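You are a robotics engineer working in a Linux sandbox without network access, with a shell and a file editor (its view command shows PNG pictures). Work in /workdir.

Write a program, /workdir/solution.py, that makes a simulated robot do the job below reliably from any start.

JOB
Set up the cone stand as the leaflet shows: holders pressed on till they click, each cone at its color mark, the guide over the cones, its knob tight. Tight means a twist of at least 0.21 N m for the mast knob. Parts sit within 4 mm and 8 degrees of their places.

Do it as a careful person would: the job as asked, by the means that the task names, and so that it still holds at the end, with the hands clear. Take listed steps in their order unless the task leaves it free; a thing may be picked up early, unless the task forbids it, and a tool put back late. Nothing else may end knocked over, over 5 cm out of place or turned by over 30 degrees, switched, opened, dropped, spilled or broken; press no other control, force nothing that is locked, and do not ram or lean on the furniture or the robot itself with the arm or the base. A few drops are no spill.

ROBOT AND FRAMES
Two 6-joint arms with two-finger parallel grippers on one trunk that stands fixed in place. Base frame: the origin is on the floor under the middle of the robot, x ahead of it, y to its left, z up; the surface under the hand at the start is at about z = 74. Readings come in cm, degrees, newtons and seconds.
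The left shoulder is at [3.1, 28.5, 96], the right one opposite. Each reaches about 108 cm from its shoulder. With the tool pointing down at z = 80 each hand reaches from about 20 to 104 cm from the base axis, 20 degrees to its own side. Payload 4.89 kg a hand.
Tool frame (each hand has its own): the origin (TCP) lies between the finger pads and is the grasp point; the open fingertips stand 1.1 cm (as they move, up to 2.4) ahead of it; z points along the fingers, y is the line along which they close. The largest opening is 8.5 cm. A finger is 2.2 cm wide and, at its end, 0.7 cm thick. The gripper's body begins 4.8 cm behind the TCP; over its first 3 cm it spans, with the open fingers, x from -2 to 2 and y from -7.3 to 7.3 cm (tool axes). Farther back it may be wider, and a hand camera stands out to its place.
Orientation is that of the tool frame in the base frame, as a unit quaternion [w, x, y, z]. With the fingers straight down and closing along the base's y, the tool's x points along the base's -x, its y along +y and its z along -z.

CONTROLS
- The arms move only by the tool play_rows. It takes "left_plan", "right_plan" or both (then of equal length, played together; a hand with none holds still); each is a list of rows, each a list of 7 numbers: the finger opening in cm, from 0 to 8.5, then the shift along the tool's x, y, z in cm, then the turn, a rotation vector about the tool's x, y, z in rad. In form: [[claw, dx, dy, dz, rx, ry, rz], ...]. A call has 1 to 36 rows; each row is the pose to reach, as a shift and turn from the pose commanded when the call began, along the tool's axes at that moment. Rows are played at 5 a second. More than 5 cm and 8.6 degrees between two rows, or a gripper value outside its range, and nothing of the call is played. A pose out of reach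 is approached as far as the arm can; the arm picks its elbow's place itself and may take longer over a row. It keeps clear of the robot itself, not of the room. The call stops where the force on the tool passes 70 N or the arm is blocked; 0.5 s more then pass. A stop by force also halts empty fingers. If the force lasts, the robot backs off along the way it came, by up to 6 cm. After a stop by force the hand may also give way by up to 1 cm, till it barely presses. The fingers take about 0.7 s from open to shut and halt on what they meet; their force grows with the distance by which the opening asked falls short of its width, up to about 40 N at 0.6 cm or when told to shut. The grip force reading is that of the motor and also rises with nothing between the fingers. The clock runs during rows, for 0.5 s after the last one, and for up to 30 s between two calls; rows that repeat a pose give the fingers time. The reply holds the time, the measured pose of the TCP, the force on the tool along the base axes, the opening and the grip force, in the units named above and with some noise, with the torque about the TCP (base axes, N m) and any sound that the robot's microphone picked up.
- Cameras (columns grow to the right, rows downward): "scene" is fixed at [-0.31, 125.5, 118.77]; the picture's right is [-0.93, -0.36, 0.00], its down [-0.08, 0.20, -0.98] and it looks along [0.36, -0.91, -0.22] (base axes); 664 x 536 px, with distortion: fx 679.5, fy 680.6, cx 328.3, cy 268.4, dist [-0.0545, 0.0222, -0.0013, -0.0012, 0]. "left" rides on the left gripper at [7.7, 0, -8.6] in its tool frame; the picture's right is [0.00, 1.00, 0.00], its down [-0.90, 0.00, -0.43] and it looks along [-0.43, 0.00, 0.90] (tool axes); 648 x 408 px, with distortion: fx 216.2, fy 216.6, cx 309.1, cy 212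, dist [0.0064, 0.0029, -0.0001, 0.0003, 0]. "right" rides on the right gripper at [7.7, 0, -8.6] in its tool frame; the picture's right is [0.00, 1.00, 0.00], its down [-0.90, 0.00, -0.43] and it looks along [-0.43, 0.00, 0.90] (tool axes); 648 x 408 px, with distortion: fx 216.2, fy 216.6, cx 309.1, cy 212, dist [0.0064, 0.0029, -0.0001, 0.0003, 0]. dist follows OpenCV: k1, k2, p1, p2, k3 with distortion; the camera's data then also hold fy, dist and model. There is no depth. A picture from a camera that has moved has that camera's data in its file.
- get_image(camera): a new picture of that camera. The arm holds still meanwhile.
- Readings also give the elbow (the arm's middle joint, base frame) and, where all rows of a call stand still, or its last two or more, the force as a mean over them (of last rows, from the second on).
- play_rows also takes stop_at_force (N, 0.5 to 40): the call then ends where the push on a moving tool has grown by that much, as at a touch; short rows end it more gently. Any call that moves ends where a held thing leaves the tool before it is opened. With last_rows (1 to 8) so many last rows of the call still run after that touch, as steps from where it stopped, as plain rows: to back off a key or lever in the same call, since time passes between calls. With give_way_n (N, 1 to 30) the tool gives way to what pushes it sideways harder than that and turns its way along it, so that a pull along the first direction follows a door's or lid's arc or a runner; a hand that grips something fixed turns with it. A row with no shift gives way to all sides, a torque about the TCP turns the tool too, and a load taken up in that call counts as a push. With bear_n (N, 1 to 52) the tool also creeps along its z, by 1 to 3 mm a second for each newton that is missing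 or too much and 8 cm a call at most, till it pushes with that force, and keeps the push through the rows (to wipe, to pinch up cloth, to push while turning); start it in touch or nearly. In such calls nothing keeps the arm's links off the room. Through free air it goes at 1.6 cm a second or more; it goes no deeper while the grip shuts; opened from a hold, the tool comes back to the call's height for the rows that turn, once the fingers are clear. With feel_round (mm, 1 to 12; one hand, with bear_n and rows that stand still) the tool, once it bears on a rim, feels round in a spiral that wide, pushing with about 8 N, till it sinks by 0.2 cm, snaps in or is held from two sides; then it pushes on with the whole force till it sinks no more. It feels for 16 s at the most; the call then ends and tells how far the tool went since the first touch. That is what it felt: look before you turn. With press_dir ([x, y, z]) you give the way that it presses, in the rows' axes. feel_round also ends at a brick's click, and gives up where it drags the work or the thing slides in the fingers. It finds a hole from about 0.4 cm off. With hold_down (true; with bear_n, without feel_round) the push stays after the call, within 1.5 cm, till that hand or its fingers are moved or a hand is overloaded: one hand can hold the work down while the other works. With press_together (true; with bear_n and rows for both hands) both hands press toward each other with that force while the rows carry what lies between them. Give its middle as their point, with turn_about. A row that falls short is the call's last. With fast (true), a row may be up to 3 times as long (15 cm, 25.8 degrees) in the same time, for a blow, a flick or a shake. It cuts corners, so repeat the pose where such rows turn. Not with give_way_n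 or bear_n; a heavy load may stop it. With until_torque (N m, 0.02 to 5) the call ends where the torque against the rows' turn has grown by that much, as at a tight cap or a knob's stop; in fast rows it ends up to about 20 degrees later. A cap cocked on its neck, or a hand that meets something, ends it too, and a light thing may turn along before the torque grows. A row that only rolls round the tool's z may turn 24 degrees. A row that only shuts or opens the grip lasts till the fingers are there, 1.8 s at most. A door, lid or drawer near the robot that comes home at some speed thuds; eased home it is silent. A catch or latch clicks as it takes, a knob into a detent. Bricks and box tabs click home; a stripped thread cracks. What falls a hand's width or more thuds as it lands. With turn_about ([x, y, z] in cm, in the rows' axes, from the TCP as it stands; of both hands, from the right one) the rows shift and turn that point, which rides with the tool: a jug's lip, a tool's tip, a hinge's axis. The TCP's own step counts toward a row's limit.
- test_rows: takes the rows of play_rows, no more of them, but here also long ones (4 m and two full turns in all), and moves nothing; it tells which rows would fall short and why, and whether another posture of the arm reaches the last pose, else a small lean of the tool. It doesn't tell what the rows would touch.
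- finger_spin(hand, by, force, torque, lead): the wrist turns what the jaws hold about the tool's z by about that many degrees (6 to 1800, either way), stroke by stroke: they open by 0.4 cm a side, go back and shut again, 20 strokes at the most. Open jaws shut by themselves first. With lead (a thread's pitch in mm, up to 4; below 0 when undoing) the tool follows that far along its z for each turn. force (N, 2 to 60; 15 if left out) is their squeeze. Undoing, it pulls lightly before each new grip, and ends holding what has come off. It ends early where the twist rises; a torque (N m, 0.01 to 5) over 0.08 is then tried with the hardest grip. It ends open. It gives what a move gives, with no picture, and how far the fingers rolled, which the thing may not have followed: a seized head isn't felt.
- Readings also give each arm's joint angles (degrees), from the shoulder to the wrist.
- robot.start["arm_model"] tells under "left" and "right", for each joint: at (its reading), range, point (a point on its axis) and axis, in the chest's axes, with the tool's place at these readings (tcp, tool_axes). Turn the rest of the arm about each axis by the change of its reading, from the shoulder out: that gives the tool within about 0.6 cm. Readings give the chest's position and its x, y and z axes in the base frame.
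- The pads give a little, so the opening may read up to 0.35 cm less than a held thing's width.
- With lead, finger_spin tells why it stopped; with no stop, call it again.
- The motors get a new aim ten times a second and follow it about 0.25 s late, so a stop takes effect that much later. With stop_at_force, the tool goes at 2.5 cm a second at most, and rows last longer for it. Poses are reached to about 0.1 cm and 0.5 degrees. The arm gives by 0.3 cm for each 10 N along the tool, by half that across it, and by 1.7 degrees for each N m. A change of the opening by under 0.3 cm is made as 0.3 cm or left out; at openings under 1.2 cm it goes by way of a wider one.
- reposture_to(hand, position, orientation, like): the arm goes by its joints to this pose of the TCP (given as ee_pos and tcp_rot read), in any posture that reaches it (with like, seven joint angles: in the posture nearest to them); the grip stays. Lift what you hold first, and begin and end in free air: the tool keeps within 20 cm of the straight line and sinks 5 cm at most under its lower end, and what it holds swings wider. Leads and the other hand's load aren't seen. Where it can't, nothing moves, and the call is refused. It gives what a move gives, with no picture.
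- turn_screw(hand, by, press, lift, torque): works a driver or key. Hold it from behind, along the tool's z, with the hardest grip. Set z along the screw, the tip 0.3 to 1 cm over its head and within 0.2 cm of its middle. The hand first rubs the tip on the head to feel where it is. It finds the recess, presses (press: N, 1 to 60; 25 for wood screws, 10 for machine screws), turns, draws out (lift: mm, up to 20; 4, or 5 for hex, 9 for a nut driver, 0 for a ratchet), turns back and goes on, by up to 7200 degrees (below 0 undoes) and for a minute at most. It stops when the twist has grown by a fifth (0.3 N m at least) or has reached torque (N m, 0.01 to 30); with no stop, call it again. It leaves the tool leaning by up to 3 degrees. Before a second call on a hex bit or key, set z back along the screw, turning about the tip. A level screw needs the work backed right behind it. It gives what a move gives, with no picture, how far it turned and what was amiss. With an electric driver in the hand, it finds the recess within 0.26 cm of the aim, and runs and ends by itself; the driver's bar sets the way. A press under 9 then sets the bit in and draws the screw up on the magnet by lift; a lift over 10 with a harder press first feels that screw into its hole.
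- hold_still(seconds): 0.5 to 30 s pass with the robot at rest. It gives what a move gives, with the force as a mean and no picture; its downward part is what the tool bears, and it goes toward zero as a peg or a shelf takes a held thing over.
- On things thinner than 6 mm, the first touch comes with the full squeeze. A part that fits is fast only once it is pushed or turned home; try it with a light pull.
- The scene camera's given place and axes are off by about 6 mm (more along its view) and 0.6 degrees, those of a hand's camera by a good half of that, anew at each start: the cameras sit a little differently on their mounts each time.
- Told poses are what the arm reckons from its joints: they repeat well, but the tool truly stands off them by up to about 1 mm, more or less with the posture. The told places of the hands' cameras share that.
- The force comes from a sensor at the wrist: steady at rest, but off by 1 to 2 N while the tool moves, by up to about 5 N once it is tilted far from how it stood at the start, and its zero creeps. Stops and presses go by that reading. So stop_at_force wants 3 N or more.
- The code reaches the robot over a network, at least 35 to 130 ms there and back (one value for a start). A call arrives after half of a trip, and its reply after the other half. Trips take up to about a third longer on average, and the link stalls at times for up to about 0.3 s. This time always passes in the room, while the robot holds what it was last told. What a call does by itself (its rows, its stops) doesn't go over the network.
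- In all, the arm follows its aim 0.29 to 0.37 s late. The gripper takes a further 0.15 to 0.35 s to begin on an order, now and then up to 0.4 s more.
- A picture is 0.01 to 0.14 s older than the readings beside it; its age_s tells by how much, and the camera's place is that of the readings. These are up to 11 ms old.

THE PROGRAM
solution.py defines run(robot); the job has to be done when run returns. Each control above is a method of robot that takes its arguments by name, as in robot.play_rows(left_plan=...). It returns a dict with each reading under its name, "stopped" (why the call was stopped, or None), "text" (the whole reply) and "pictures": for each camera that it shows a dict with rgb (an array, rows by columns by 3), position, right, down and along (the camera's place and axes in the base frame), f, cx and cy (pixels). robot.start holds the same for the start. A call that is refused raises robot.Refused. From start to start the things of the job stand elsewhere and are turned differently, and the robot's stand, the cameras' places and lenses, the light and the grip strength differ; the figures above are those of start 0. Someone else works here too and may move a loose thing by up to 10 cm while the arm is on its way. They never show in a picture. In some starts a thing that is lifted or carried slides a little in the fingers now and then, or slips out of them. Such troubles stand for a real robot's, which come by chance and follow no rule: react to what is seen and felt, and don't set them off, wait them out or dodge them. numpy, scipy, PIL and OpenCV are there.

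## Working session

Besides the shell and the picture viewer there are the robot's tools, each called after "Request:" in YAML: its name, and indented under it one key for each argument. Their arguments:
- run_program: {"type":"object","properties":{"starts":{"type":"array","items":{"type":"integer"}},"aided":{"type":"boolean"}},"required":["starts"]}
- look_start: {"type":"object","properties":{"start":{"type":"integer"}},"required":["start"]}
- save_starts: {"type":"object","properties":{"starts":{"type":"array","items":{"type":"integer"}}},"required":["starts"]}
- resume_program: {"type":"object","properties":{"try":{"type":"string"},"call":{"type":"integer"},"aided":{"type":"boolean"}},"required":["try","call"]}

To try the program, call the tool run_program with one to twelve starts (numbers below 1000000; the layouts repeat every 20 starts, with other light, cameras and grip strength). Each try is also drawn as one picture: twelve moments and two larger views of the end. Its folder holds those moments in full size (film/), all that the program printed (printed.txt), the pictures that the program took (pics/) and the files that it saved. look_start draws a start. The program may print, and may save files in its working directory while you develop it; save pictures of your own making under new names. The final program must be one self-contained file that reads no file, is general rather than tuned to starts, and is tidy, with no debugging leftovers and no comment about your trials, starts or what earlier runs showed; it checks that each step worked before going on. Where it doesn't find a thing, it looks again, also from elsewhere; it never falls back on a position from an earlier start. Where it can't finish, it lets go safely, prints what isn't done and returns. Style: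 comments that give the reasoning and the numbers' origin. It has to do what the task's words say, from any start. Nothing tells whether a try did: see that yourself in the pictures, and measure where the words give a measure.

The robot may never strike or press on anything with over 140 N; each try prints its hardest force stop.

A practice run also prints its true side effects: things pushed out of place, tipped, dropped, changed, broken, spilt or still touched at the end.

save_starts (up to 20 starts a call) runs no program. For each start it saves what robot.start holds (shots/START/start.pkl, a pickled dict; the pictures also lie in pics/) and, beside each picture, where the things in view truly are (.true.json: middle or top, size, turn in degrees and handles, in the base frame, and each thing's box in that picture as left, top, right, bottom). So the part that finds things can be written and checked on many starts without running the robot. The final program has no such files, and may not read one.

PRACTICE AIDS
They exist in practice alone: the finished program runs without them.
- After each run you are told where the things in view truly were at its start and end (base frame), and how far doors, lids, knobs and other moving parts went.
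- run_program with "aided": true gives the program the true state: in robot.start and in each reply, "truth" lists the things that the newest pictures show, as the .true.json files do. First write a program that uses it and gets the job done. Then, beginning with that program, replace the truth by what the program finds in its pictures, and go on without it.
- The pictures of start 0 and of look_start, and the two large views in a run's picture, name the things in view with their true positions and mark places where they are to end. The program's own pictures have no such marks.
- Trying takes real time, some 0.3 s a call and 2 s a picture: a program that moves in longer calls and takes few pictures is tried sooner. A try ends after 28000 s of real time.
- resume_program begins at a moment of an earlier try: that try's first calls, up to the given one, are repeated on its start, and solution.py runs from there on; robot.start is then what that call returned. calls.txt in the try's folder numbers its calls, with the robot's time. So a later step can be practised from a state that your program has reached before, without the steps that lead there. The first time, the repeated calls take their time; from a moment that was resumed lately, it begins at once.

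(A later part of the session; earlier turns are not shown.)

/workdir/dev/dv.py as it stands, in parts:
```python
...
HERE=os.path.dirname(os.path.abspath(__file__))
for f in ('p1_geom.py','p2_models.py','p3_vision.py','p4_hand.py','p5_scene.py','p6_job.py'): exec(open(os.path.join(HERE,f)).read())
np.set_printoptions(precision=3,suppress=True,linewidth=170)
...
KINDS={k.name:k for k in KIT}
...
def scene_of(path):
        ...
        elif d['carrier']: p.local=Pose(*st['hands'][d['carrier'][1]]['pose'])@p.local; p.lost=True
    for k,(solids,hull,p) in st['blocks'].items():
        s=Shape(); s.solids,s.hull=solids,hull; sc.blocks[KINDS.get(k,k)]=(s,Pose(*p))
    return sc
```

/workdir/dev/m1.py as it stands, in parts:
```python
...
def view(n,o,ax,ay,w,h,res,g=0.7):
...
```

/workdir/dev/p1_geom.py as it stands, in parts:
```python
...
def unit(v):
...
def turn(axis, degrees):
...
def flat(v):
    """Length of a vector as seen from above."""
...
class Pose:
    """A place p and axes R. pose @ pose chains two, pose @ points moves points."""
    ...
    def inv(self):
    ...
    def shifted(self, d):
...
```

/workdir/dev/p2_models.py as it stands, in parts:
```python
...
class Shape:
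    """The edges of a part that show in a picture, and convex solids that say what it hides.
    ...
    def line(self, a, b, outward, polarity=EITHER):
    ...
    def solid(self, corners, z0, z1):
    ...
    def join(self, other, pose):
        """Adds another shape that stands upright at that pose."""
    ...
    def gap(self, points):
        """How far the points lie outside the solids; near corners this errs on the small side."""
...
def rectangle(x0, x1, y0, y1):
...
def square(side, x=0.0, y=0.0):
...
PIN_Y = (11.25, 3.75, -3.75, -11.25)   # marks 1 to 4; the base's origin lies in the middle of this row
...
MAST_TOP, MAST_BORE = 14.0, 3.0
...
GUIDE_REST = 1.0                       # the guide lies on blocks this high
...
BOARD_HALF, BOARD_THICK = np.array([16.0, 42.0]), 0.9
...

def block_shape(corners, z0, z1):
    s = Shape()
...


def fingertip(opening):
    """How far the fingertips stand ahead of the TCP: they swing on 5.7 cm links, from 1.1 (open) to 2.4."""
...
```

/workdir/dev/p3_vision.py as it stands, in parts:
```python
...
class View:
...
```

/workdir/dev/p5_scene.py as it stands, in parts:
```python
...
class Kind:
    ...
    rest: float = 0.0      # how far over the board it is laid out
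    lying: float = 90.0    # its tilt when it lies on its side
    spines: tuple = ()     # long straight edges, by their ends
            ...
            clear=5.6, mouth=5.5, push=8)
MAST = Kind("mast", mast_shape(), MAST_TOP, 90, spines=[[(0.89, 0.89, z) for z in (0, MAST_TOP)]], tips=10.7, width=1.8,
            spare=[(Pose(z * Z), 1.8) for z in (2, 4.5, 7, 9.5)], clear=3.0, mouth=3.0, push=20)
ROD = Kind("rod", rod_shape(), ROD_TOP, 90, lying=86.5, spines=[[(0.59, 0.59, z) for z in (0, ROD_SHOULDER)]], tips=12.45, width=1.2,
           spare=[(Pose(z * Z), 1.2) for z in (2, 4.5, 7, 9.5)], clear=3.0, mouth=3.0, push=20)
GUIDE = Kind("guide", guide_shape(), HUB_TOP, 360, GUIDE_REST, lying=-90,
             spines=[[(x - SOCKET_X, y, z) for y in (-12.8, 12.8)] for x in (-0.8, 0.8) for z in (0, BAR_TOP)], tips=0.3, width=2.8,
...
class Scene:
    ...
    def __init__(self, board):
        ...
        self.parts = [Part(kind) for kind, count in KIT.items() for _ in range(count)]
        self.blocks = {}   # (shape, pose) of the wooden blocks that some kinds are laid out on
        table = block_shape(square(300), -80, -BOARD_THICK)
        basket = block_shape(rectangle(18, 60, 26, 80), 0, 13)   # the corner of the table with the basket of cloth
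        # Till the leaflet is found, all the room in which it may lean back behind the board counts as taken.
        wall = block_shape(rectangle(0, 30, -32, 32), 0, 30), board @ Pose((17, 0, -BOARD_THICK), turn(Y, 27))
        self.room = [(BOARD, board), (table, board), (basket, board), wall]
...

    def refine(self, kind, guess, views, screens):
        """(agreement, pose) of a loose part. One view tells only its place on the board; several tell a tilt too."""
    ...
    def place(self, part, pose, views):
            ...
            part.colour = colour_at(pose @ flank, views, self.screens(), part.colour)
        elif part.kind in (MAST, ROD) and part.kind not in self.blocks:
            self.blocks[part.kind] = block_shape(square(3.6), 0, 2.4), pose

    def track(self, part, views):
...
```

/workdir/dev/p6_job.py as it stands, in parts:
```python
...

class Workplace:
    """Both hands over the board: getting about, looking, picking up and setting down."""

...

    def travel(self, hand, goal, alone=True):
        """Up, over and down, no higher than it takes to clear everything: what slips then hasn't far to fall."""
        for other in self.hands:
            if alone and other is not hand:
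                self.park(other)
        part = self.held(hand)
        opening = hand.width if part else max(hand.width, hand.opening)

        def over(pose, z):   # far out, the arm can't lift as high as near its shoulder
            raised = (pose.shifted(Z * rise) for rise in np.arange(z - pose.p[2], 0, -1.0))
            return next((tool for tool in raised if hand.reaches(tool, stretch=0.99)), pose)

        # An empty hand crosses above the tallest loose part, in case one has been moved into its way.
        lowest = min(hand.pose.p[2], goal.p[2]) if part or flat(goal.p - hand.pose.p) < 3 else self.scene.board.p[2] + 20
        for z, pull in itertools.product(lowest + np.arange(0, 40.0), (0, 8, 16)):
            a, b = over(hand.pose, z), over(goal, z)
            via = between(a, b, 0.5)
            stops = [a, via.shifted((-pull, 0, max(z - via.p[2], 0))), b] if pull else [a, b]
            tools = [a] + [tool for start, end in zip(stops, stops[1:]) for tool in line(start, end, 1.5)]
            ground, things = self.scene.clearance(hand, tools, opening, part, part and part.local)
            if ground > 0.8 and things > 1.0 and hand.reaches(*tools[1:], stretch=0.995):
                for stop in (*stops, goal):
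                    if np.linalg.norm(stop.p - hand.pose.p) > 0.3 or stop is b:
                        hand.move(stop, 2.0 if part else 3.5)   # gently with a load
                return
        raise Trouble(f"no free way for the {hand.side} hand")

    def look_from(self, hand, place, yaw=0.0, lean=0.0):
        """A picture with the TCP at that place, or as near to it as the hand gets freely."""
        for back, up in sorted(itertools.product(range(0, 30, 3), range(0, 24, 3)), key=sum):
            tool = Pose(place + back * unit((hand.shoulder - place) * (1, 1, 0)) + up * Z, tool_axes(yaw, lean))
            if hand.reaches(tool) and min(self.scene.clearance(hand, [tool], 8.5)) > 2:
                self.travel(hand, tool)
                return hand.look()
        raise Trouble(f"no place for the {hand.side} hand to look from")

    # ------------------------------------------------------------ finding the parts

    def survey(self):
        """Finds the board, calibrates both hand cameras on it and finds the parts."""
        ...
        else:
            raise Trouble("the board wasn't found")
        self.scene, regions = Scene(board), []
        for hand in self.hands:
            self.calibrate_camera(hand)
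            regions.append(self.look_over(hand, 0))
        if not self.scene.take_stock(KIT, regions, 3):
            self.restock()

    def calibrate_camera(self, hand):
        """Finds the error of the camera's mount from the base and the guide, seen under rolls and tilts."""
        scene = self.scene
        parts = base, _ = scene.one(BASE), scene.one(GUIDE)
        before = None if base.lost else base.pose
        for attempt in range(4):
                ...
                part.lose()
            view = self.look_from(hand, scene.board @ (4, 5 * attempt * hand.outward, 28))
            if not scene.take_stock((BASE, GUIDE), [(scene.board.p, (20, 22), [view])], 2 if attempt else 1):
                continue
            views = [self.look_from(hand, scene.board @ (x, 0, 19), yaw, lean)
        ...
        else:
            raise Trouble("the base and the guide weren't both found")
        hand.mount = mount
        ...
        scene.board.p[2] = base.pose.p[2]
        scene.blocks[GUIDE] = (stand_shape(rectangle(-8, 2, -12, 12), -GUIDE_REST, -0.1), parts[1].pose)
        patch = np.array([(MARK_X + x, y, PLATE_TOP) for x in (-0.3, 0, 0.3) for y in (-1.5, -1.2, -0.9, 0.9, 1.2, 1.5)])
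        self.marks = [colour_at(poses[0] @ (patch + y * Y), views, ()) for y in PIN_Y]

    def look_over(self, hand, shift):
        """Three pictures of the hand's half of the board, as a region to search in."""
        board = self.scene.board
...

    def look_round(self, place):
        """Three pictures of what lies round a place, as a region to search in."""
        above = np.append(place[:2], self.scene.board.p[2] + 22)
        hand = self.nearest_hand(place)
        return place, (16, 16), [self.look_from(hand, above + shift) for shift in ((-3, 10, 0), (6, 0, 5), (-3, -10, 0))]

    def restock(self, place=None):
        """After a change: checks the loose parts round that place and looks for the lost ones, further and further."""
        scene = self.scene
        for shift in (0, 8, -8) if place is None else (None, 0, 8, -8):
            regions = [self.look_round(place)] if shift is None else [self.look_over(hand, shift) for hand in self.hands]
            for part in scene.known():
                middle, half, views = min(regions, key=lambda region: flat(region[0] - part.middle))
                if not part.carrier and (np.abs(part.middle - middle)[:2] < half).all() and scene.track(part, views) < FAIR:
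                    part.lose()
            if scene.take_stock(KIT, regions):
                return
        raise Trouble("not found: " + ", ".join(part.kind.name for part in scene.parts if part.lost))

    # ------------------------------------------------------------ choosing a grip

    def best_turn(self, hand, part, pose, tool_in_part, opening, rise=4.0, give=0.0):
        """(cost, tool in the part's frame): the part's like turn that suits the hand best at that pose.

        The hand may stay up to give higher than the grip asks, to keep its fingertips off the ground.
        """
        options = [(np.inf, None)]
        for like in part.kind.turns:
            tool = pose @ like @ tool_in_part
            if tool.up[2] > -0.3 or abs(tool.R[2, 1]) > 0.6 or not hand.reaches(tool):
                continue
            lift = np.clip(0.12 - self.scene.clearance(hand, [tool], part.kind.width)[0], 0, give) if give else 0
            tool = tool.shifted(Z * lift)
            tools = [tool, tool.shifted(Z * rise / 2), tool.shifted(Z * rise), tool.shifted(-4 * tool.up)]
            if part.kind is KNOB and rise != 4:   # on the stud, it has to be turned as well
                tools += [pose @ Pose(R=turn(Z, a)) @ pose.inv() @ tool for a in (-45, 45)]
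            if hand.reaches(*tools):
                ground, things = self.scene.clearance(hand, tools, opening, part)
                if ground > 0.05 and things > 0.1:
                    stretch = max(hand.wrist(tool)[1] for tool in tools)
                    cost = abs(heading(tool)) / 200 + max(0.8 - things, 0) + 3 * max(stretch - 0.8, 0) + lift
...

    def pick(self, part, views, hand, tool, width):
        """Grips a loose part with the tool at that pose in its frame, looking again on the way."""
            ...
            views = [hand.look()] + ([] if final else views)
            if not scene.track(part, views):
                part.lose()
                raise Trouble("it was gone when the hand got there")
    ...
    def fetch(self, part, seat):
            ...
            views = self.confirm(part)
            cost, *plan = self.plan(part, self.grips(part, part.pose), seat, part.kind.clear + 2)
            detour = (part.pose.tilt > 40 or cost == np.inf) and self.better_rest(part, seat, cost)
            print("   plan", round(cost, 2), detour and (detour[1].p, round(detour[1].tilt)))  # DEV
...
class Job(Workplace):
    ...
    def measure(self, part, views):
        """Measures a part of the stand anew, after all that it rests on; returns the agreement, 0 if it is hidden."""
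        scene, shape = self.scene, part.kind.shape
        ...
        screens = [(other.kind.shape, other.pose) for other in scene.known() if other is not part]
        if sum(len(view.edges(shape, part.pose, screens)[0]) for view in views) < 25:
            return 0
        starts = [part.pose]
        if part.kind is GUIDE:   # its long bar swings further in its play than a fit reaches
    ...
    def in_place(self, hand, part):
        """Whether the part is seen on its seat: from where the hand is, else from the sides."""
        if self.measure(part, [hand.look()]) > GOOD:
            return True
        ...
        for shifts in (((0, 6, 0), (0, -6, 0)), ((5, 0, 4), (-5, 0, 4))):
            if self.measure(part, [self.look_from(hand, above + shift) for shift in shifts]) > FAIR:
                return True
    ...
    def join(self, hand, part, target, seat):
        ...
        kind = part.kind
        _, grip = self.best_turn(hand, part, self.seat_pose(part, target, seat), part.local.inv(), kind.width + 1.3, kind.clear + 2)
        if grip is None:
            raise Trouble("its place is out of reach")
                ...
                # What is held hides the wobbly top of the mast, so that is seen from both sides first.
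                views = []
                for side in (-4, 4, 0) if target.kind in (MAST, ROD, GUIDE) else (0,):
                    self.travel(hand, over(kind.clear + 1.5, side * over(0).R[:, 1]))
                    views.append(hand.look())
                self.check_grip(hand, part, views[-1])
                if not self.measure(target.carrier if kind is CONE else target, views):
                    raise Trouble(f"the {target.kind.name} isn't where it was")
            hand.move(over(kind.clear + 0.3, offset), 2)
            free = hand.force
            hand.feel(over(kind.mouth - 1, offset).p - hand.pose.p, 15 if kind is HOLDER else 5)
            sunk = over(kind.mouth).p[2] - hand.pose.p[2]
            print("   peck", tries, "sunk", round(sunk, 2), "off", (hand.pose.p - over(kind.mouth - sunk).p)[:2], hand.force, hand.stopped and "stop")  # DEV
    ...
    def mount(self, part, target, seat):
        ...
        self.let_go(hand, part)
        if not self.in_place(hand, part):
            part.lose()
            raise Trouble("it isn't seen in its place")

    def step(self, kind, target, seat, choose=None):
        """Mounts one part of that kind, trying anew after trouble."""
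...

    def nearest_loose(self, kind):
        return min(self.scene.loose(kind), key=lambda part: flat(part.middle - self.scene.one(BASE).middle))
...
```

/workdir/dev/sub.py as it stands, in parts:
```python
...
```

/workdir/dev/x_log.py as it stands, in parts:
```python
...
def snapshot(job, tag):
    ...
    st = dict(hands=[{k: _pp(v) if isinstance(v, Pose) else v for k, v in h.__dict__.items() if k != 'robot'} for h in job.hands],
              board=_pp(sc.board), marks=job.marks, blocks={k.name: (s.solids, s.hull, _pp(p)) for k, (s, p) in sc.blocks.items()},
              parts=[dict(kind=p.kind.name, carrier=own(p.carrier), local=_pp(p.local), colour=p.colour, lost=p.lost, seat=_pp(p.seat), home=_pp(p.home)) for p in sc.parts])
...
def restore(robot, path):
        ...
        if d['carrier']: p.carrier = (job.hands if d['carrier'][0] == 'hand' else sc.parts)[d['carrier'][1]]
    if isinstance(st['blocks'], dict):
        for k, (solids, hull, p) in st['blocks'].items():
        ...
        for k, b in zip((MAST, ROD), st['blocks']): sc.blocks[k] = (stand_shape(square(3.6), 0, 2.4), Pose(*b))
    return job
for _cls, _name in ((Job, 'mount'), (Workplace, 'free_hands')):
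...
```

View /tmp/a.png

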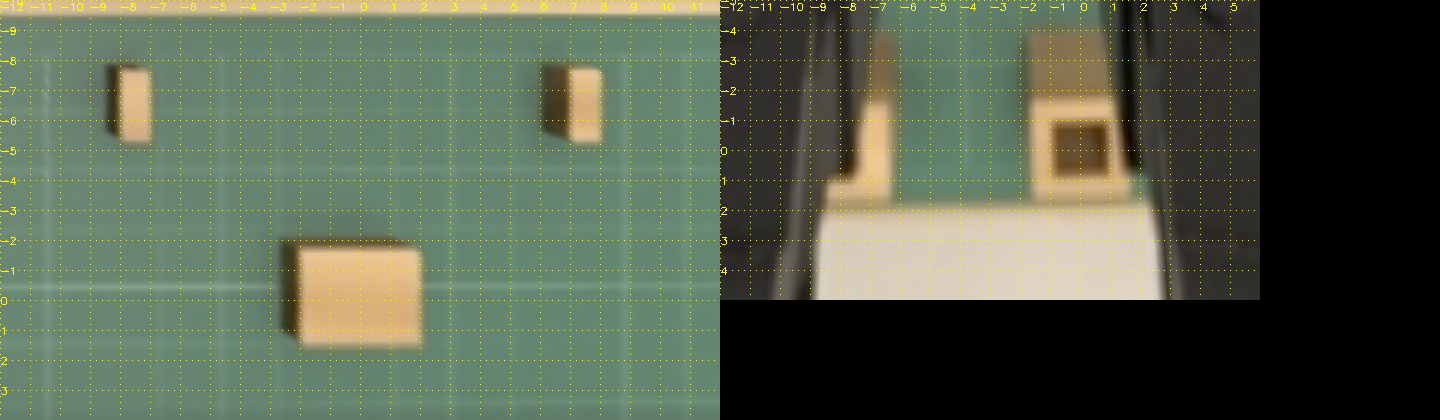

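```bash
cd /workdir/dev; python3 - <<'E'
from sub import *
span('p2_models.py','def block_shape(','def fingertip(','''def block_shape(z0, z1, *outlines):
    s = Shape()
    for corners in outlines:
        s.solid(corners, z0, z1)
    return s


''')
sub('p5_scene.py',
"block_shape(square(300), -80, -BOARD_THICK)","block_shape(-80, -BOARD_THICK, square(200))",
"block_shape(rectangle(18, 60, 26, 80), 0, 13)","block_shape(0, 13, rectangle(18, 60, 26, 80))",
"block_shape(rectangle(0, 30, -32, 32), 0, 30)","block_shape(0, 30, rectangle(0, 30, -32, 32))",
"""        elif part.kind in (MAST, ROD) and part.kind not in self.blocks:
            self.blocks[part.kind] = block_shape(square(3.6), 0, 2.4), pose
""","""        elif part.kind.blocks and part.kind not in self.blocks:
            self.blocks[part.kind] = part.kind.blocks, pose
""",
"""    lying: float = 90.0 ""","""    blocks: Shape = None   # the wooden blocks that it is laid out in or on
    lying: float = 90.0 """,
"MAST = Kind(\"mast\", mast_shape(), MAST_TOP, 90, ","UPRIGHT_BLOCK = block_shape(0, 2.4, square(3.4))\nGUIDE_BLOCKS = block_shape(-GUIDE_REST, -0.1, rectangle(-1.6, 1.6, -2, 2), rectangle(-7.6, -5.2, 7.1, 8.1), rectangle(-7.6, -5.2, -8.1, -7.1))\nMAST = Kind(\"mast\", mast_shape(), MAST_TOP, 90, 0, UPRIGHT_BLOCK, ",
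"ROD_TOP, 90, lying","ROD_TOP, 90, 0, UPRIGHT_BLOCK, lying",
"360, GUIDE_REST, lying","360, GUIDE_REST, GUIDE_BLOCKS, lying",
"# (shape, pose) of the wooden blocks that some kinds are laid out on","# (shape, pose) by kind")

span('p6_job.py','    def travel(','    # ------------------------------------------------------------ finding the parts','''    def travel(self, hand, goal, alone=True):
        """Up, over and down, no higher than it takes to clear everything: what slips then hasn't far to fall."""
        for other in self.hands:
            if alone and other is not hand:
                self.park(other)
        part = self.held(hand)
        opening = hand.width if part else max(hand.width, hand.opening)

        def over(pose, z):   # far out, the arm can't lift as high as near its shoulder
            raised = (pose.shifted(Z * rise) for rise in np.arange(z - pose.p[2], 0, -1.0))
            return next((tool for tool in raised if hand.reaches(tool, stretch=0.99)), pose)

        lowest = min(hand.pose.p[2], goal.p[2])
        if flat(goal.p - hand.pose.p) > 3 and (not part or self.scene.one(BASE).lost):
            # An empty hand crosses above all, in case something has been moved into its way.
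            lowest = self.scene.ceiling() + (part.kind.top if part else 0)
        for z, pull in itertools.product(lowest + np.arange(0, 40.0), (0, 8, 16)):
            a, b = over(hand.pose, z), over(goal, z)
            via = between(a, b, 0.5)
            stops = [a, via.shifted((-pull, 0, max(z - via.p[2], 0))), b] if pull else [a, b]
            tools = [a] + [tool for start, end in zip(stops, stops[1:]) for tool in line(start, end, 1.5)]
            if hand.reaches(*tools[1:], stretch=0.995) and min(self.scene.clearance(hand, tools, opening, part, part and part.local)) > 0.9:
                for stop in (*stops, goal):
                    if np.linalg.norm(stop.p - hand.pose.p) > 0.3 or stop is b:
                        hand.move(stop, 2.0 if part else 3.5)   # gently with a load
                return
        raise Trouble(f"no free way for the {hand.side} hand")

    def look_from(self, hand, place, yaw=0.0, lean=0.0):
        """A picture with the TCP at that place, or as near to it as the hand gets freely."""
        place = np.append(place[:2], max(place[2], self.scene.ceiling() - 1))
        for back, up in sorted(itertools.product(range(0, 30, 3), range(0, 24, 3)), key=sum):
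            tool = Pose(place + back * unit((hand.shoulder - place) * (1, 1, 0)) + up * Z, tool_axes(yaw, lean))
            if hand.reaches(tool) and min(self.scene.clearance(hand, [tool], 8.5)) > 2:
                self.travel(hand, tool)
                return hand.look()
        raise Trouble(f"no place for the {hand.side} hand to look from")

''')
sub('p6_job.py',
"""            raise Trouble("the board wasn't found")
        self.scene, regions = Scene(board), []
        for hand in self.hands:
            self.calibrate_camera(hand)
            regions.append(self.look_over(hand, 0))
        if not self.scene.take_stock(KIT, regions, 3):
""","""            raise Impasse("the board wasn't found")
        self.scene, regions, views = Scene(board), [], []
        for hand in self.hands:
            views.append(self.calibrate_camera(hand))
            regions.append(self.look_over(hand, 0))
        self.scene.find_leaflet(views + [near for _, _, (near, _, _) in regions])
        if not self.scene.take_stock(KIT, regions, 3):
""",
'''seen under rolls and tilts."""''','''seen under rolls and tilts.

        Returns the first picture, which shows the middle of the board and what is behind it.
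        """''',
"""            view = self.look_from(hand, scene.board @ (4, 5 * attempt * hand.outward, 28))
            if not scene.take_stock((BASE, GUIDE), [(scene.board.p, (20, 22), [view])], 2 if attempt else 1):
""","""            first = self.look_from(hand, scene.board @ (4, 5 * attempt * hand.outward, 28))
            if not scene.take_stock((BASE, GUIDE), [(scene.board.p, (20, 22), [first])], 2 if attempt else 1):
""",
"""raise Trouble("the base and the guide weren't both found")""","""raise Impasse("the base and the guide weren't both found")""",
"""        scene.blocks[GUIDE] = (stand_shape(rectangle(-8, 2, -12, 12), -GUIDE_REST, -0.1), parts[1].pose)
""","""        scene.blocks[GUIDE] = GUIDE.blocks, parts[1].pose
""",
"""views, ()) for y in PIN_Y]
""","""views, ()) for y in PIN_Y]
        first.camera = first.told.shifted(-hand.bias) @ mount
        return first
""")
span('p6_job.py','    def look_round(','    def pick(','''    def look_round(self, place):
        """Three pictures of what lies round a place, as a region to search in."""
        above = np.append(place[:2], self.scene.board.p[2] + 22)
        hand = self.nearest_hand(place)
        return place, (16, 16), [self.look_from(hand, above + shift) for shift in ((-3, 11, 0), (9, 0, 3), (-3, -11, 0))]

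    def restock(self, place=None):
        """After a change: checks the loose parts round that place and looks for the lost ones, further and further."""
        scene = self.scene
        for shift in (0, 8, -8) if place is None else (None, 0, 8, -8):
            regions = [self.look_round(place)] if shift is None else [self.look_over(hand, shift) for hand in self.hands]
            for part in scene.known():
                middle, half, views = min(regions, key=lambda region: flat(region[0] - part.middle))
                near = not part.carrier and (np.abs(part.middle - middle)[:2] < half).all()
                if near and scene.shows(part, views) and scene.track(part, views) < FAIR:
                    part.lose()
            if scene.take_stock(KIT, regions):
                return
        raise Impasse("not found: " + ", ".join(part.kind.name for part in scene.parts if part.lost))

    # ------------------------------------------------------------ choosing a grip

    def best_turn(self, hand, part, pose, tool_in_part, opening, mounting=False, give=0.0):
        """(cost, tool in the part's frame): the part's like turn that suits the hand best at that pose.

        The hand may stay up to give higher than the grip asks, to keep its fingertips off the ground.
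        """
        kind, choice = part.kind, (np.inf, None)
        rise = kind.clear + 2 if mounting else 4
        likes = [pose @ like @ tool_in_part for like in kind.turns]
        for least, tool in sorted(((slant(tool) + abs(heading(tool)) / 200, tool) for tool in likes), key=lambda item: item[0]):
            if least >= choice[0]:
                break
            if not hand.reaches(tool):
                continue
            lift = np.clip(0.12 - self.scene.clearance(hand, [tool], opening - 2)[0], 0, give) if give else 0
            tool = tool.shifted(Z * lift)
            tools = [tool, tool.shifted(Z * rise / 2), tool.shifted(Z * rise), tool.shifted(-4 * tool.up)]
            if mounting and kind is KNOB:   # it has to be turned as well
                tools += [pose @ Pose(R=turn(Z, a)) @ pose.inv() @ tool for a in (-45, 45)]
            if hand.reaches(*tools):
                room, things = self.scene.clearance(hand, tools, opening, part)
                stretch = max(hand.wrist(tool)[1] for tool in tools)
                cost = least + max(0.8 - things, 0) + 3 * max(stretch - 0.8, 0) + lift
                if room > 0.05 and things > 0.1 and cost < choice[0]:
                    choice = cost, pose.inv() @ tool
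        return choice

    def plan(self, part, start, goal, mounting=False):
        """(cost, hand, tool in the part's frame, width) of the best grip that is free at both poses of the part."""
        def least(hold):
            return hold[0] + sum(min(slant(pose @ like @ hold[1]) for like in part.kind.turns) for pose in (start, goal))

        choice = (np.inf, None, None, None)
        for bound, (extra, tool, width) in sorted(((least(hold), hold) for hold in part.kind.holds), key=lambda item: item[0]):
            for hand in self.hands if bound < choice[0] else ():
                cost, grip = self.best_turn(hand, part, start, tool, width + 2, give=0.9)
                if cost < choice[0]:
                    cost += extra + 0.25 * (hand is not self.nearest_hand(start.p))
                    cost += self.best_turn(hand, part, goal, grip, width + 1.3, mounting)[0]
                    choice = min(choice, (cost, hand, grip, width), key=lambda item: item[0])
        return choice

    def better_rest(self, part, seat, cost):
        """(plan, pose) to set a fallen part down so that it can be taken to its seat at well under that cost, or None."""
        scene, kind = self.scene, part.kind
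        others = scene.screens(part)
        spots = scene.board @ [(x, y, 0) for x in range(-6, 7, 3) for y in range(-33, 34, 3)]
        merit = np.minimum(gap(spots + 0.5 * Z, others), 12) - flat(spots - part.middle) / 10 - np.abs(spots[:, 0] - 58) / 10
        chosen = []
        for spot in spots[np.argsort(-merit)]:   # roomy, near and in easy reach
            if len(chosen) < 3 and all(flat(spot - other) > 8 for other in chosen):
                chosen.append(spot)
        upright = [] if kind in (MAST, ROD) else [(0, a) for a in ((0, 80, -80) if kind is GUIDE else (0,))]
        lying = [(kind.lying, a) for a in range(0, 360, 45)] if kind is not KNOB else []   # the knob would roll away
        for ways, spot in itertools.product((upright, lying), chosen):
            options = []
            for pose in (kind.resting(*way).shifted(spot) for way in ways):
                if gap(pose @ kind.shape.hull, others).min() > 1:
                    plan = self.plan(part, part.pose, pose.shifted(0.25 * Z))
                    then = self.plan(part, pose, seat, True)[0] if plan[1] else np.inf
                    options += [(-plan[0] - 2 * then, plan, pose)] if then < cost - 1.5 else []
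            if options:
                return best(options)[1:]
        return None

    # ------------------------------------------------------------ picking up and setting down

    def confirm(self, part):
        """Looks whether a loose part is still in its place, as someone may have moved it; returns the pictures."""
        hand = self.nearest_hand(part.middle)
        above = np.append(part.middle[:2], 2 * part.middle[2] - self.scene.board.p[2] + 11)
        shifts = [7 * hand.outward * Y]
        if part.pose.tilt > 5:   # from beyond both its ends and from aside; the camera is 7.7 short of the TCP
            along = unit(part.pose.up * (1, 1, 0))
            aside = np.cross(Z, along) * (1 if along[1] > 0 else -1)
            shifts = [np.minimum(shift + 7.7 * X, (9, 99, 0)) for shift in (18 * along, 11 * aside, -18 * along)]
        views = [self.look_from(hand, above + shift) for shift in shifts]
        if self.scene.track(part, views) < FAIR:
            part.lose()
            raise Trouble("it isn't where it was")
        return views

''')
sub('p6_job.py',
"""            if not scene.track(part, views):
""","""            if scene.track(part, views) < FAINT and (not final or scene.shows(part, views)):
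""",
"""self.plan(part, self.grips(part, part.pose), seat, part.kind.clear + 2)
            detour = (part.pose.tilt > 40 or cost == np.inf) and""","""self.plan(part, part.pose, seat, True)
            detour = (part.pose.tilt > 40 and part.kind not in (MAST, ROD) or cost > 9) and""",
"kind.width + 1.3, kind.clear + 2)\n        if grip is None","hand.width + 1.3, True)\n        if grip is None",
"""class Workplace:
""","""def slant(tool):
    \"\"\"The cost of a hand that doesn't point straight down; near level, or with one finger under the other, it won't do.\"\"\"
    tilt = 180 - tool.tilt
    return tilt / 50 + (tilt / 70) ** 2 if tilt < 73 and abs(tool.R[2, 1]) < 0.75 else np.inf


class Workplace:
""",
"""        if sum(len(view.edges(shape, part.pose, screens)[0]) for view in views) < 25:
            return 0
""","""        if not scene.shows(part, views):
            return None
""",
"returns the agreement, 0 if it is hidden","returns the agreement, None if it is hidden",
"if self.measure(part, [hand.look()]) > GOOD:","if (self.measure(part, [hand.look()]) or 0) > GOOD:",
"if self.measure(part, [self.look_from(hand, above + shift) for shift in shifts]) > FAIR:","if (self.measure(part, [self.look_from(hand, above + shift) for shift in shifts]) or 0) > FAIR:",
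"""                views = []
                for side in (-4, 4, 0) if target.kind in (MAST, ROD, GUIDE) else (0,):
                    self.travel(hand, over(kind.clear + 1.5, side * over(0).R[:, 1]))
                    views.append(hand.look())
                self.check_grip(hand, part, views[-1])
                if not self.measure(target.carrier if kind is CONE else target, views):
                    raise Trouble(f"the {target.kind.name} isn't where it was")
""","""                views = []
                for side in (-4, 4, 0) if target.kind in (MAST, ROD, GUIDE) else (0,):
                    tool = over(kind.clear + 1.5, side * over(0).R[:, 1])
                    if not side or hand.reaches(tool, stretch=0.99) and min(self.scene.clearance(hand, [tool], hand.width, part, part.local)) > 1:
                        self.travel(hand, tool)
                        views.append(hand.look())
                self.check_grip(hand, part, views[-1])
                if self.measure(target.carrier if kind is CONE else target, views) == 0:
                    self.scene.one(BASE).lose()
                    raise Trouble("the stand isn't where it was")
""",
"""        if not self.in_place(hand, part):
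            part.lose()
""","""        if not self.in_place(hand, part) and part.kind not in (HOLDER, KNOB):   # these two were felt to be fast
            part.lose()
""")
span('p6_job.py','    def step(','    def nearest_loose(','''    def look_on_seat(self, part, seat):
        """A part that slipped close over its seat may have dropped onto it; it is then taken up from there."""
        _, _, views = self.look_round(seat.p)
        guesses = (seat.shifted(Z * height) for height in np.arange(0, part.kind.mouth + 1))
        score, pose = best(self.scene.refine(part.kind, guess, views, self.scene.screens()) for guess in guesses)
        print("   on seat", round(score, 2), pose.p - seat.p)  # DEV
        if score > GOOD:
            part.put(pose)

    def step(self, kind, target, seat, choose=None):
        """Mounts one part of that kind; after trouble it takes stock and tries anew."""
        base, seat, part = self.scene.one(BASE), np.array(seat, float), None
        for _ in range(8):
            try:
                if part:
                    self.free_hands()
                    if part.lost and flat(part.pose.p - self.seat_pose(part, target, seat).p) < 7:
                        self.look_on_seat(part, self.seat_pose(part, target, seat))
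                    self.restock((base if base.lost else part).middle)
                part = (choose or self.nearest_loose)(kind)
                self.mount(part, target, seat)
                return part
            except Trouble as trouble:
                print(f"Trouble with the {kind.name}: {trouble}.")
        raise Impasse(f"the {kind.name} couldn't be fitted")

''')
sub('p5_scene.py',"""    def refine(self,""","""    def shows(self, part, views):
        \"\"\"Whether the pictures would show enough of the part, if it is where it was.\"\"\"
        screens = [(other.kind.shape, other.pose) for other in self.known() if other is not part]
        return sum(len(view.edges(part.kind.shape, part.pose, screens)[0]) for view in views) >= ENOUGH

    def refine(self,""")
# dev side
sub('x_log.py',"blocks={k.name: (s.solids, s.hull, _pp(p)) for k, (s, p) in sc.blocks.items()},","blocks={k.name: (None, None, _pp(p)) for k, (s, p) in sc.blocks.items()}, leaflet=sc.room[-1][0] is LEAFLET and _pp(sc.room[-1][1]),")
span('x_log.py',"    if isinstance(st['blocks'], dict):","    return job","""    for k, (_, _, p) in st['blocks'].items(): sc.blocks[kinds[k]] = (kinds[k].blocks, Pose(*p))
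    if st.get('leaflet'): sc.room[-1] = (LEAFLET, Pose(*st['leaflet']))
""")
span('dv.py',"    for k,(solids,hull,p) in st['blocks'].items():","    return sc","""    for k,(_,_,p) in st['blocks'].items(): sc.blocks[KINDS[k]]=(KINDS[k].blocks,Pose(*p))
    if st.get('leaflet'): sc.room[-1]=(LEAFLET,Pose(*st['leaflet']))
""")
E
./build.sh x_log.py; cat t5.py | head -50
```

```text
# offline planning over all layouts
exec(open('dv.py').read())
class FakeRobot:
    def __init__(s,d): s.start=d
def truth(s):
    th={}
    for c in ['scene','left','right']:
        for t in json.load(open(f'../shots/{s}/pics/000_{c}.true.json'))['things']: th[(t['name'],tuple(t['centre']))]=t
    return list(th.values())
def fake_move(self,goal,step=3.5): self.pose=goal; self.width=self.opening if self.opening else self.width; PATH.append(goal)
Hand.move=fake_move
NM={'cone stand base':BASE,'thread guide':GUIDE,'thread cone':CONE,'lower mast':MAST,'mast rod':ROD,'cone holder':HOLDER,'mast knob':KNOB}
import io,contextlib
for s in map(int,sys.argv[1:]) if sys.argv[1:] else range(20):
    d=pickle.load(open(f'../shots/{s}/start.pkl','rb')); T=truth(s); job=Job(FakeRobot(d)); PATH=[]
    b=[t for t in T if t['name']=='cone stand board'][0]; sc=job.scene=Scene(Pose((*b['centre'][:2],74.9)))
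    for t in T:
        k=NM.get(t['name'])
        if k:
            yaw=t['yaw']+90 if k.period else 0
            sc.add(Part(k,Pose((*t['centre'][:2],74.9+k.rest),turn(Z,yaw))@Pose(({BASE:-1.75,GUIDE:2.9}.get(k,0),0,0))),[]) if k is not CONE else sc.parts.append(Part(k,Pose((*t['centre'][:2],74.9))))
    base=sc.all(BASE)[0]; out=[]; t0=time.time()
    def mount(part,target,seat):
        seat=np.array(seat,float); kind=part.kind; sp=job.seat_pose(part,target,seat)
        try:
            with contextlib.redirect_stdout(io.StringIO()): hand,tool=job.plan(part,sp)
            planned=part.pose@tool; hand.opening=kind.width+2.3
            job.travel(hand,planned.shifted(-(kind.top-kind.tips+1.5)*planned.up)); hand.move(planned); hand.opening=0; hand.width=kind.width; part.put(part.pose,hand)
            _,like=job.best_turn(hand,part,sp,part.local.inv(),kind.width+1.3,kind.clear+2,45*(kind is KNOB))
            goal=sp@like@part.local.inv(); n=len(PATH)
            for side in (-4,4,0) if target.kind in (MAST,ROD,GUIDE) else (0,):
                job.travel(hand,goal.shifted(Z*(kind.clear+1.5)+side*goal.R[:,1]))
            top=max(p.p[2] for p in PATH[n:])-planned.p[2]
            out.append(f"{kind.name[0]}:{hand.side[0].upper()}{round(angle(tool.up,-Z)*np.sign(tool.R[2,0]+1e-9)*-1)}/{heading(planned):.0f}>{heading(goal):.0f}^{top:.0f}")
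            hand.move(goal); part.put(sp,target); hand.opening=hand.width=kind.width+1.3
            hand.move(hand.pose.shifted(-(kind.top-kind.tips+2)*hand.pose.up))
        except Trouble as t:
            out.append(f'{kind.name}:FAIL {t}'); part.put(sp,target)
    H=[]
    for y,h in zip(PIN_Y,sorted(sc.all(HOLDER),key=lambda p:flat(p.middle-base.middle))): mount(h,base,(0,y,PLATE_TOP)); H.append(h)
    for c,h in zip(sc.all(CONE),H): mount(c,h,(0,0,FLANGE_TOP))
    m,r,g,k=[(sc.all(k)+[None])[0] for k in (MAST,ROD,GUIDE,KNOB)]
    mount(m,base,(SOCKET_X,0,PLATE_TOP)); mount(r,m,(0,0,11)); mount(g,r,(0,0,COLLAR_TOP))
    if k: mount(k,g,(0,0,HUB_TOP))
    print(s,sc.board.p[:2],' '.join(out),f'{time.time()-t0:.0f}s')
```

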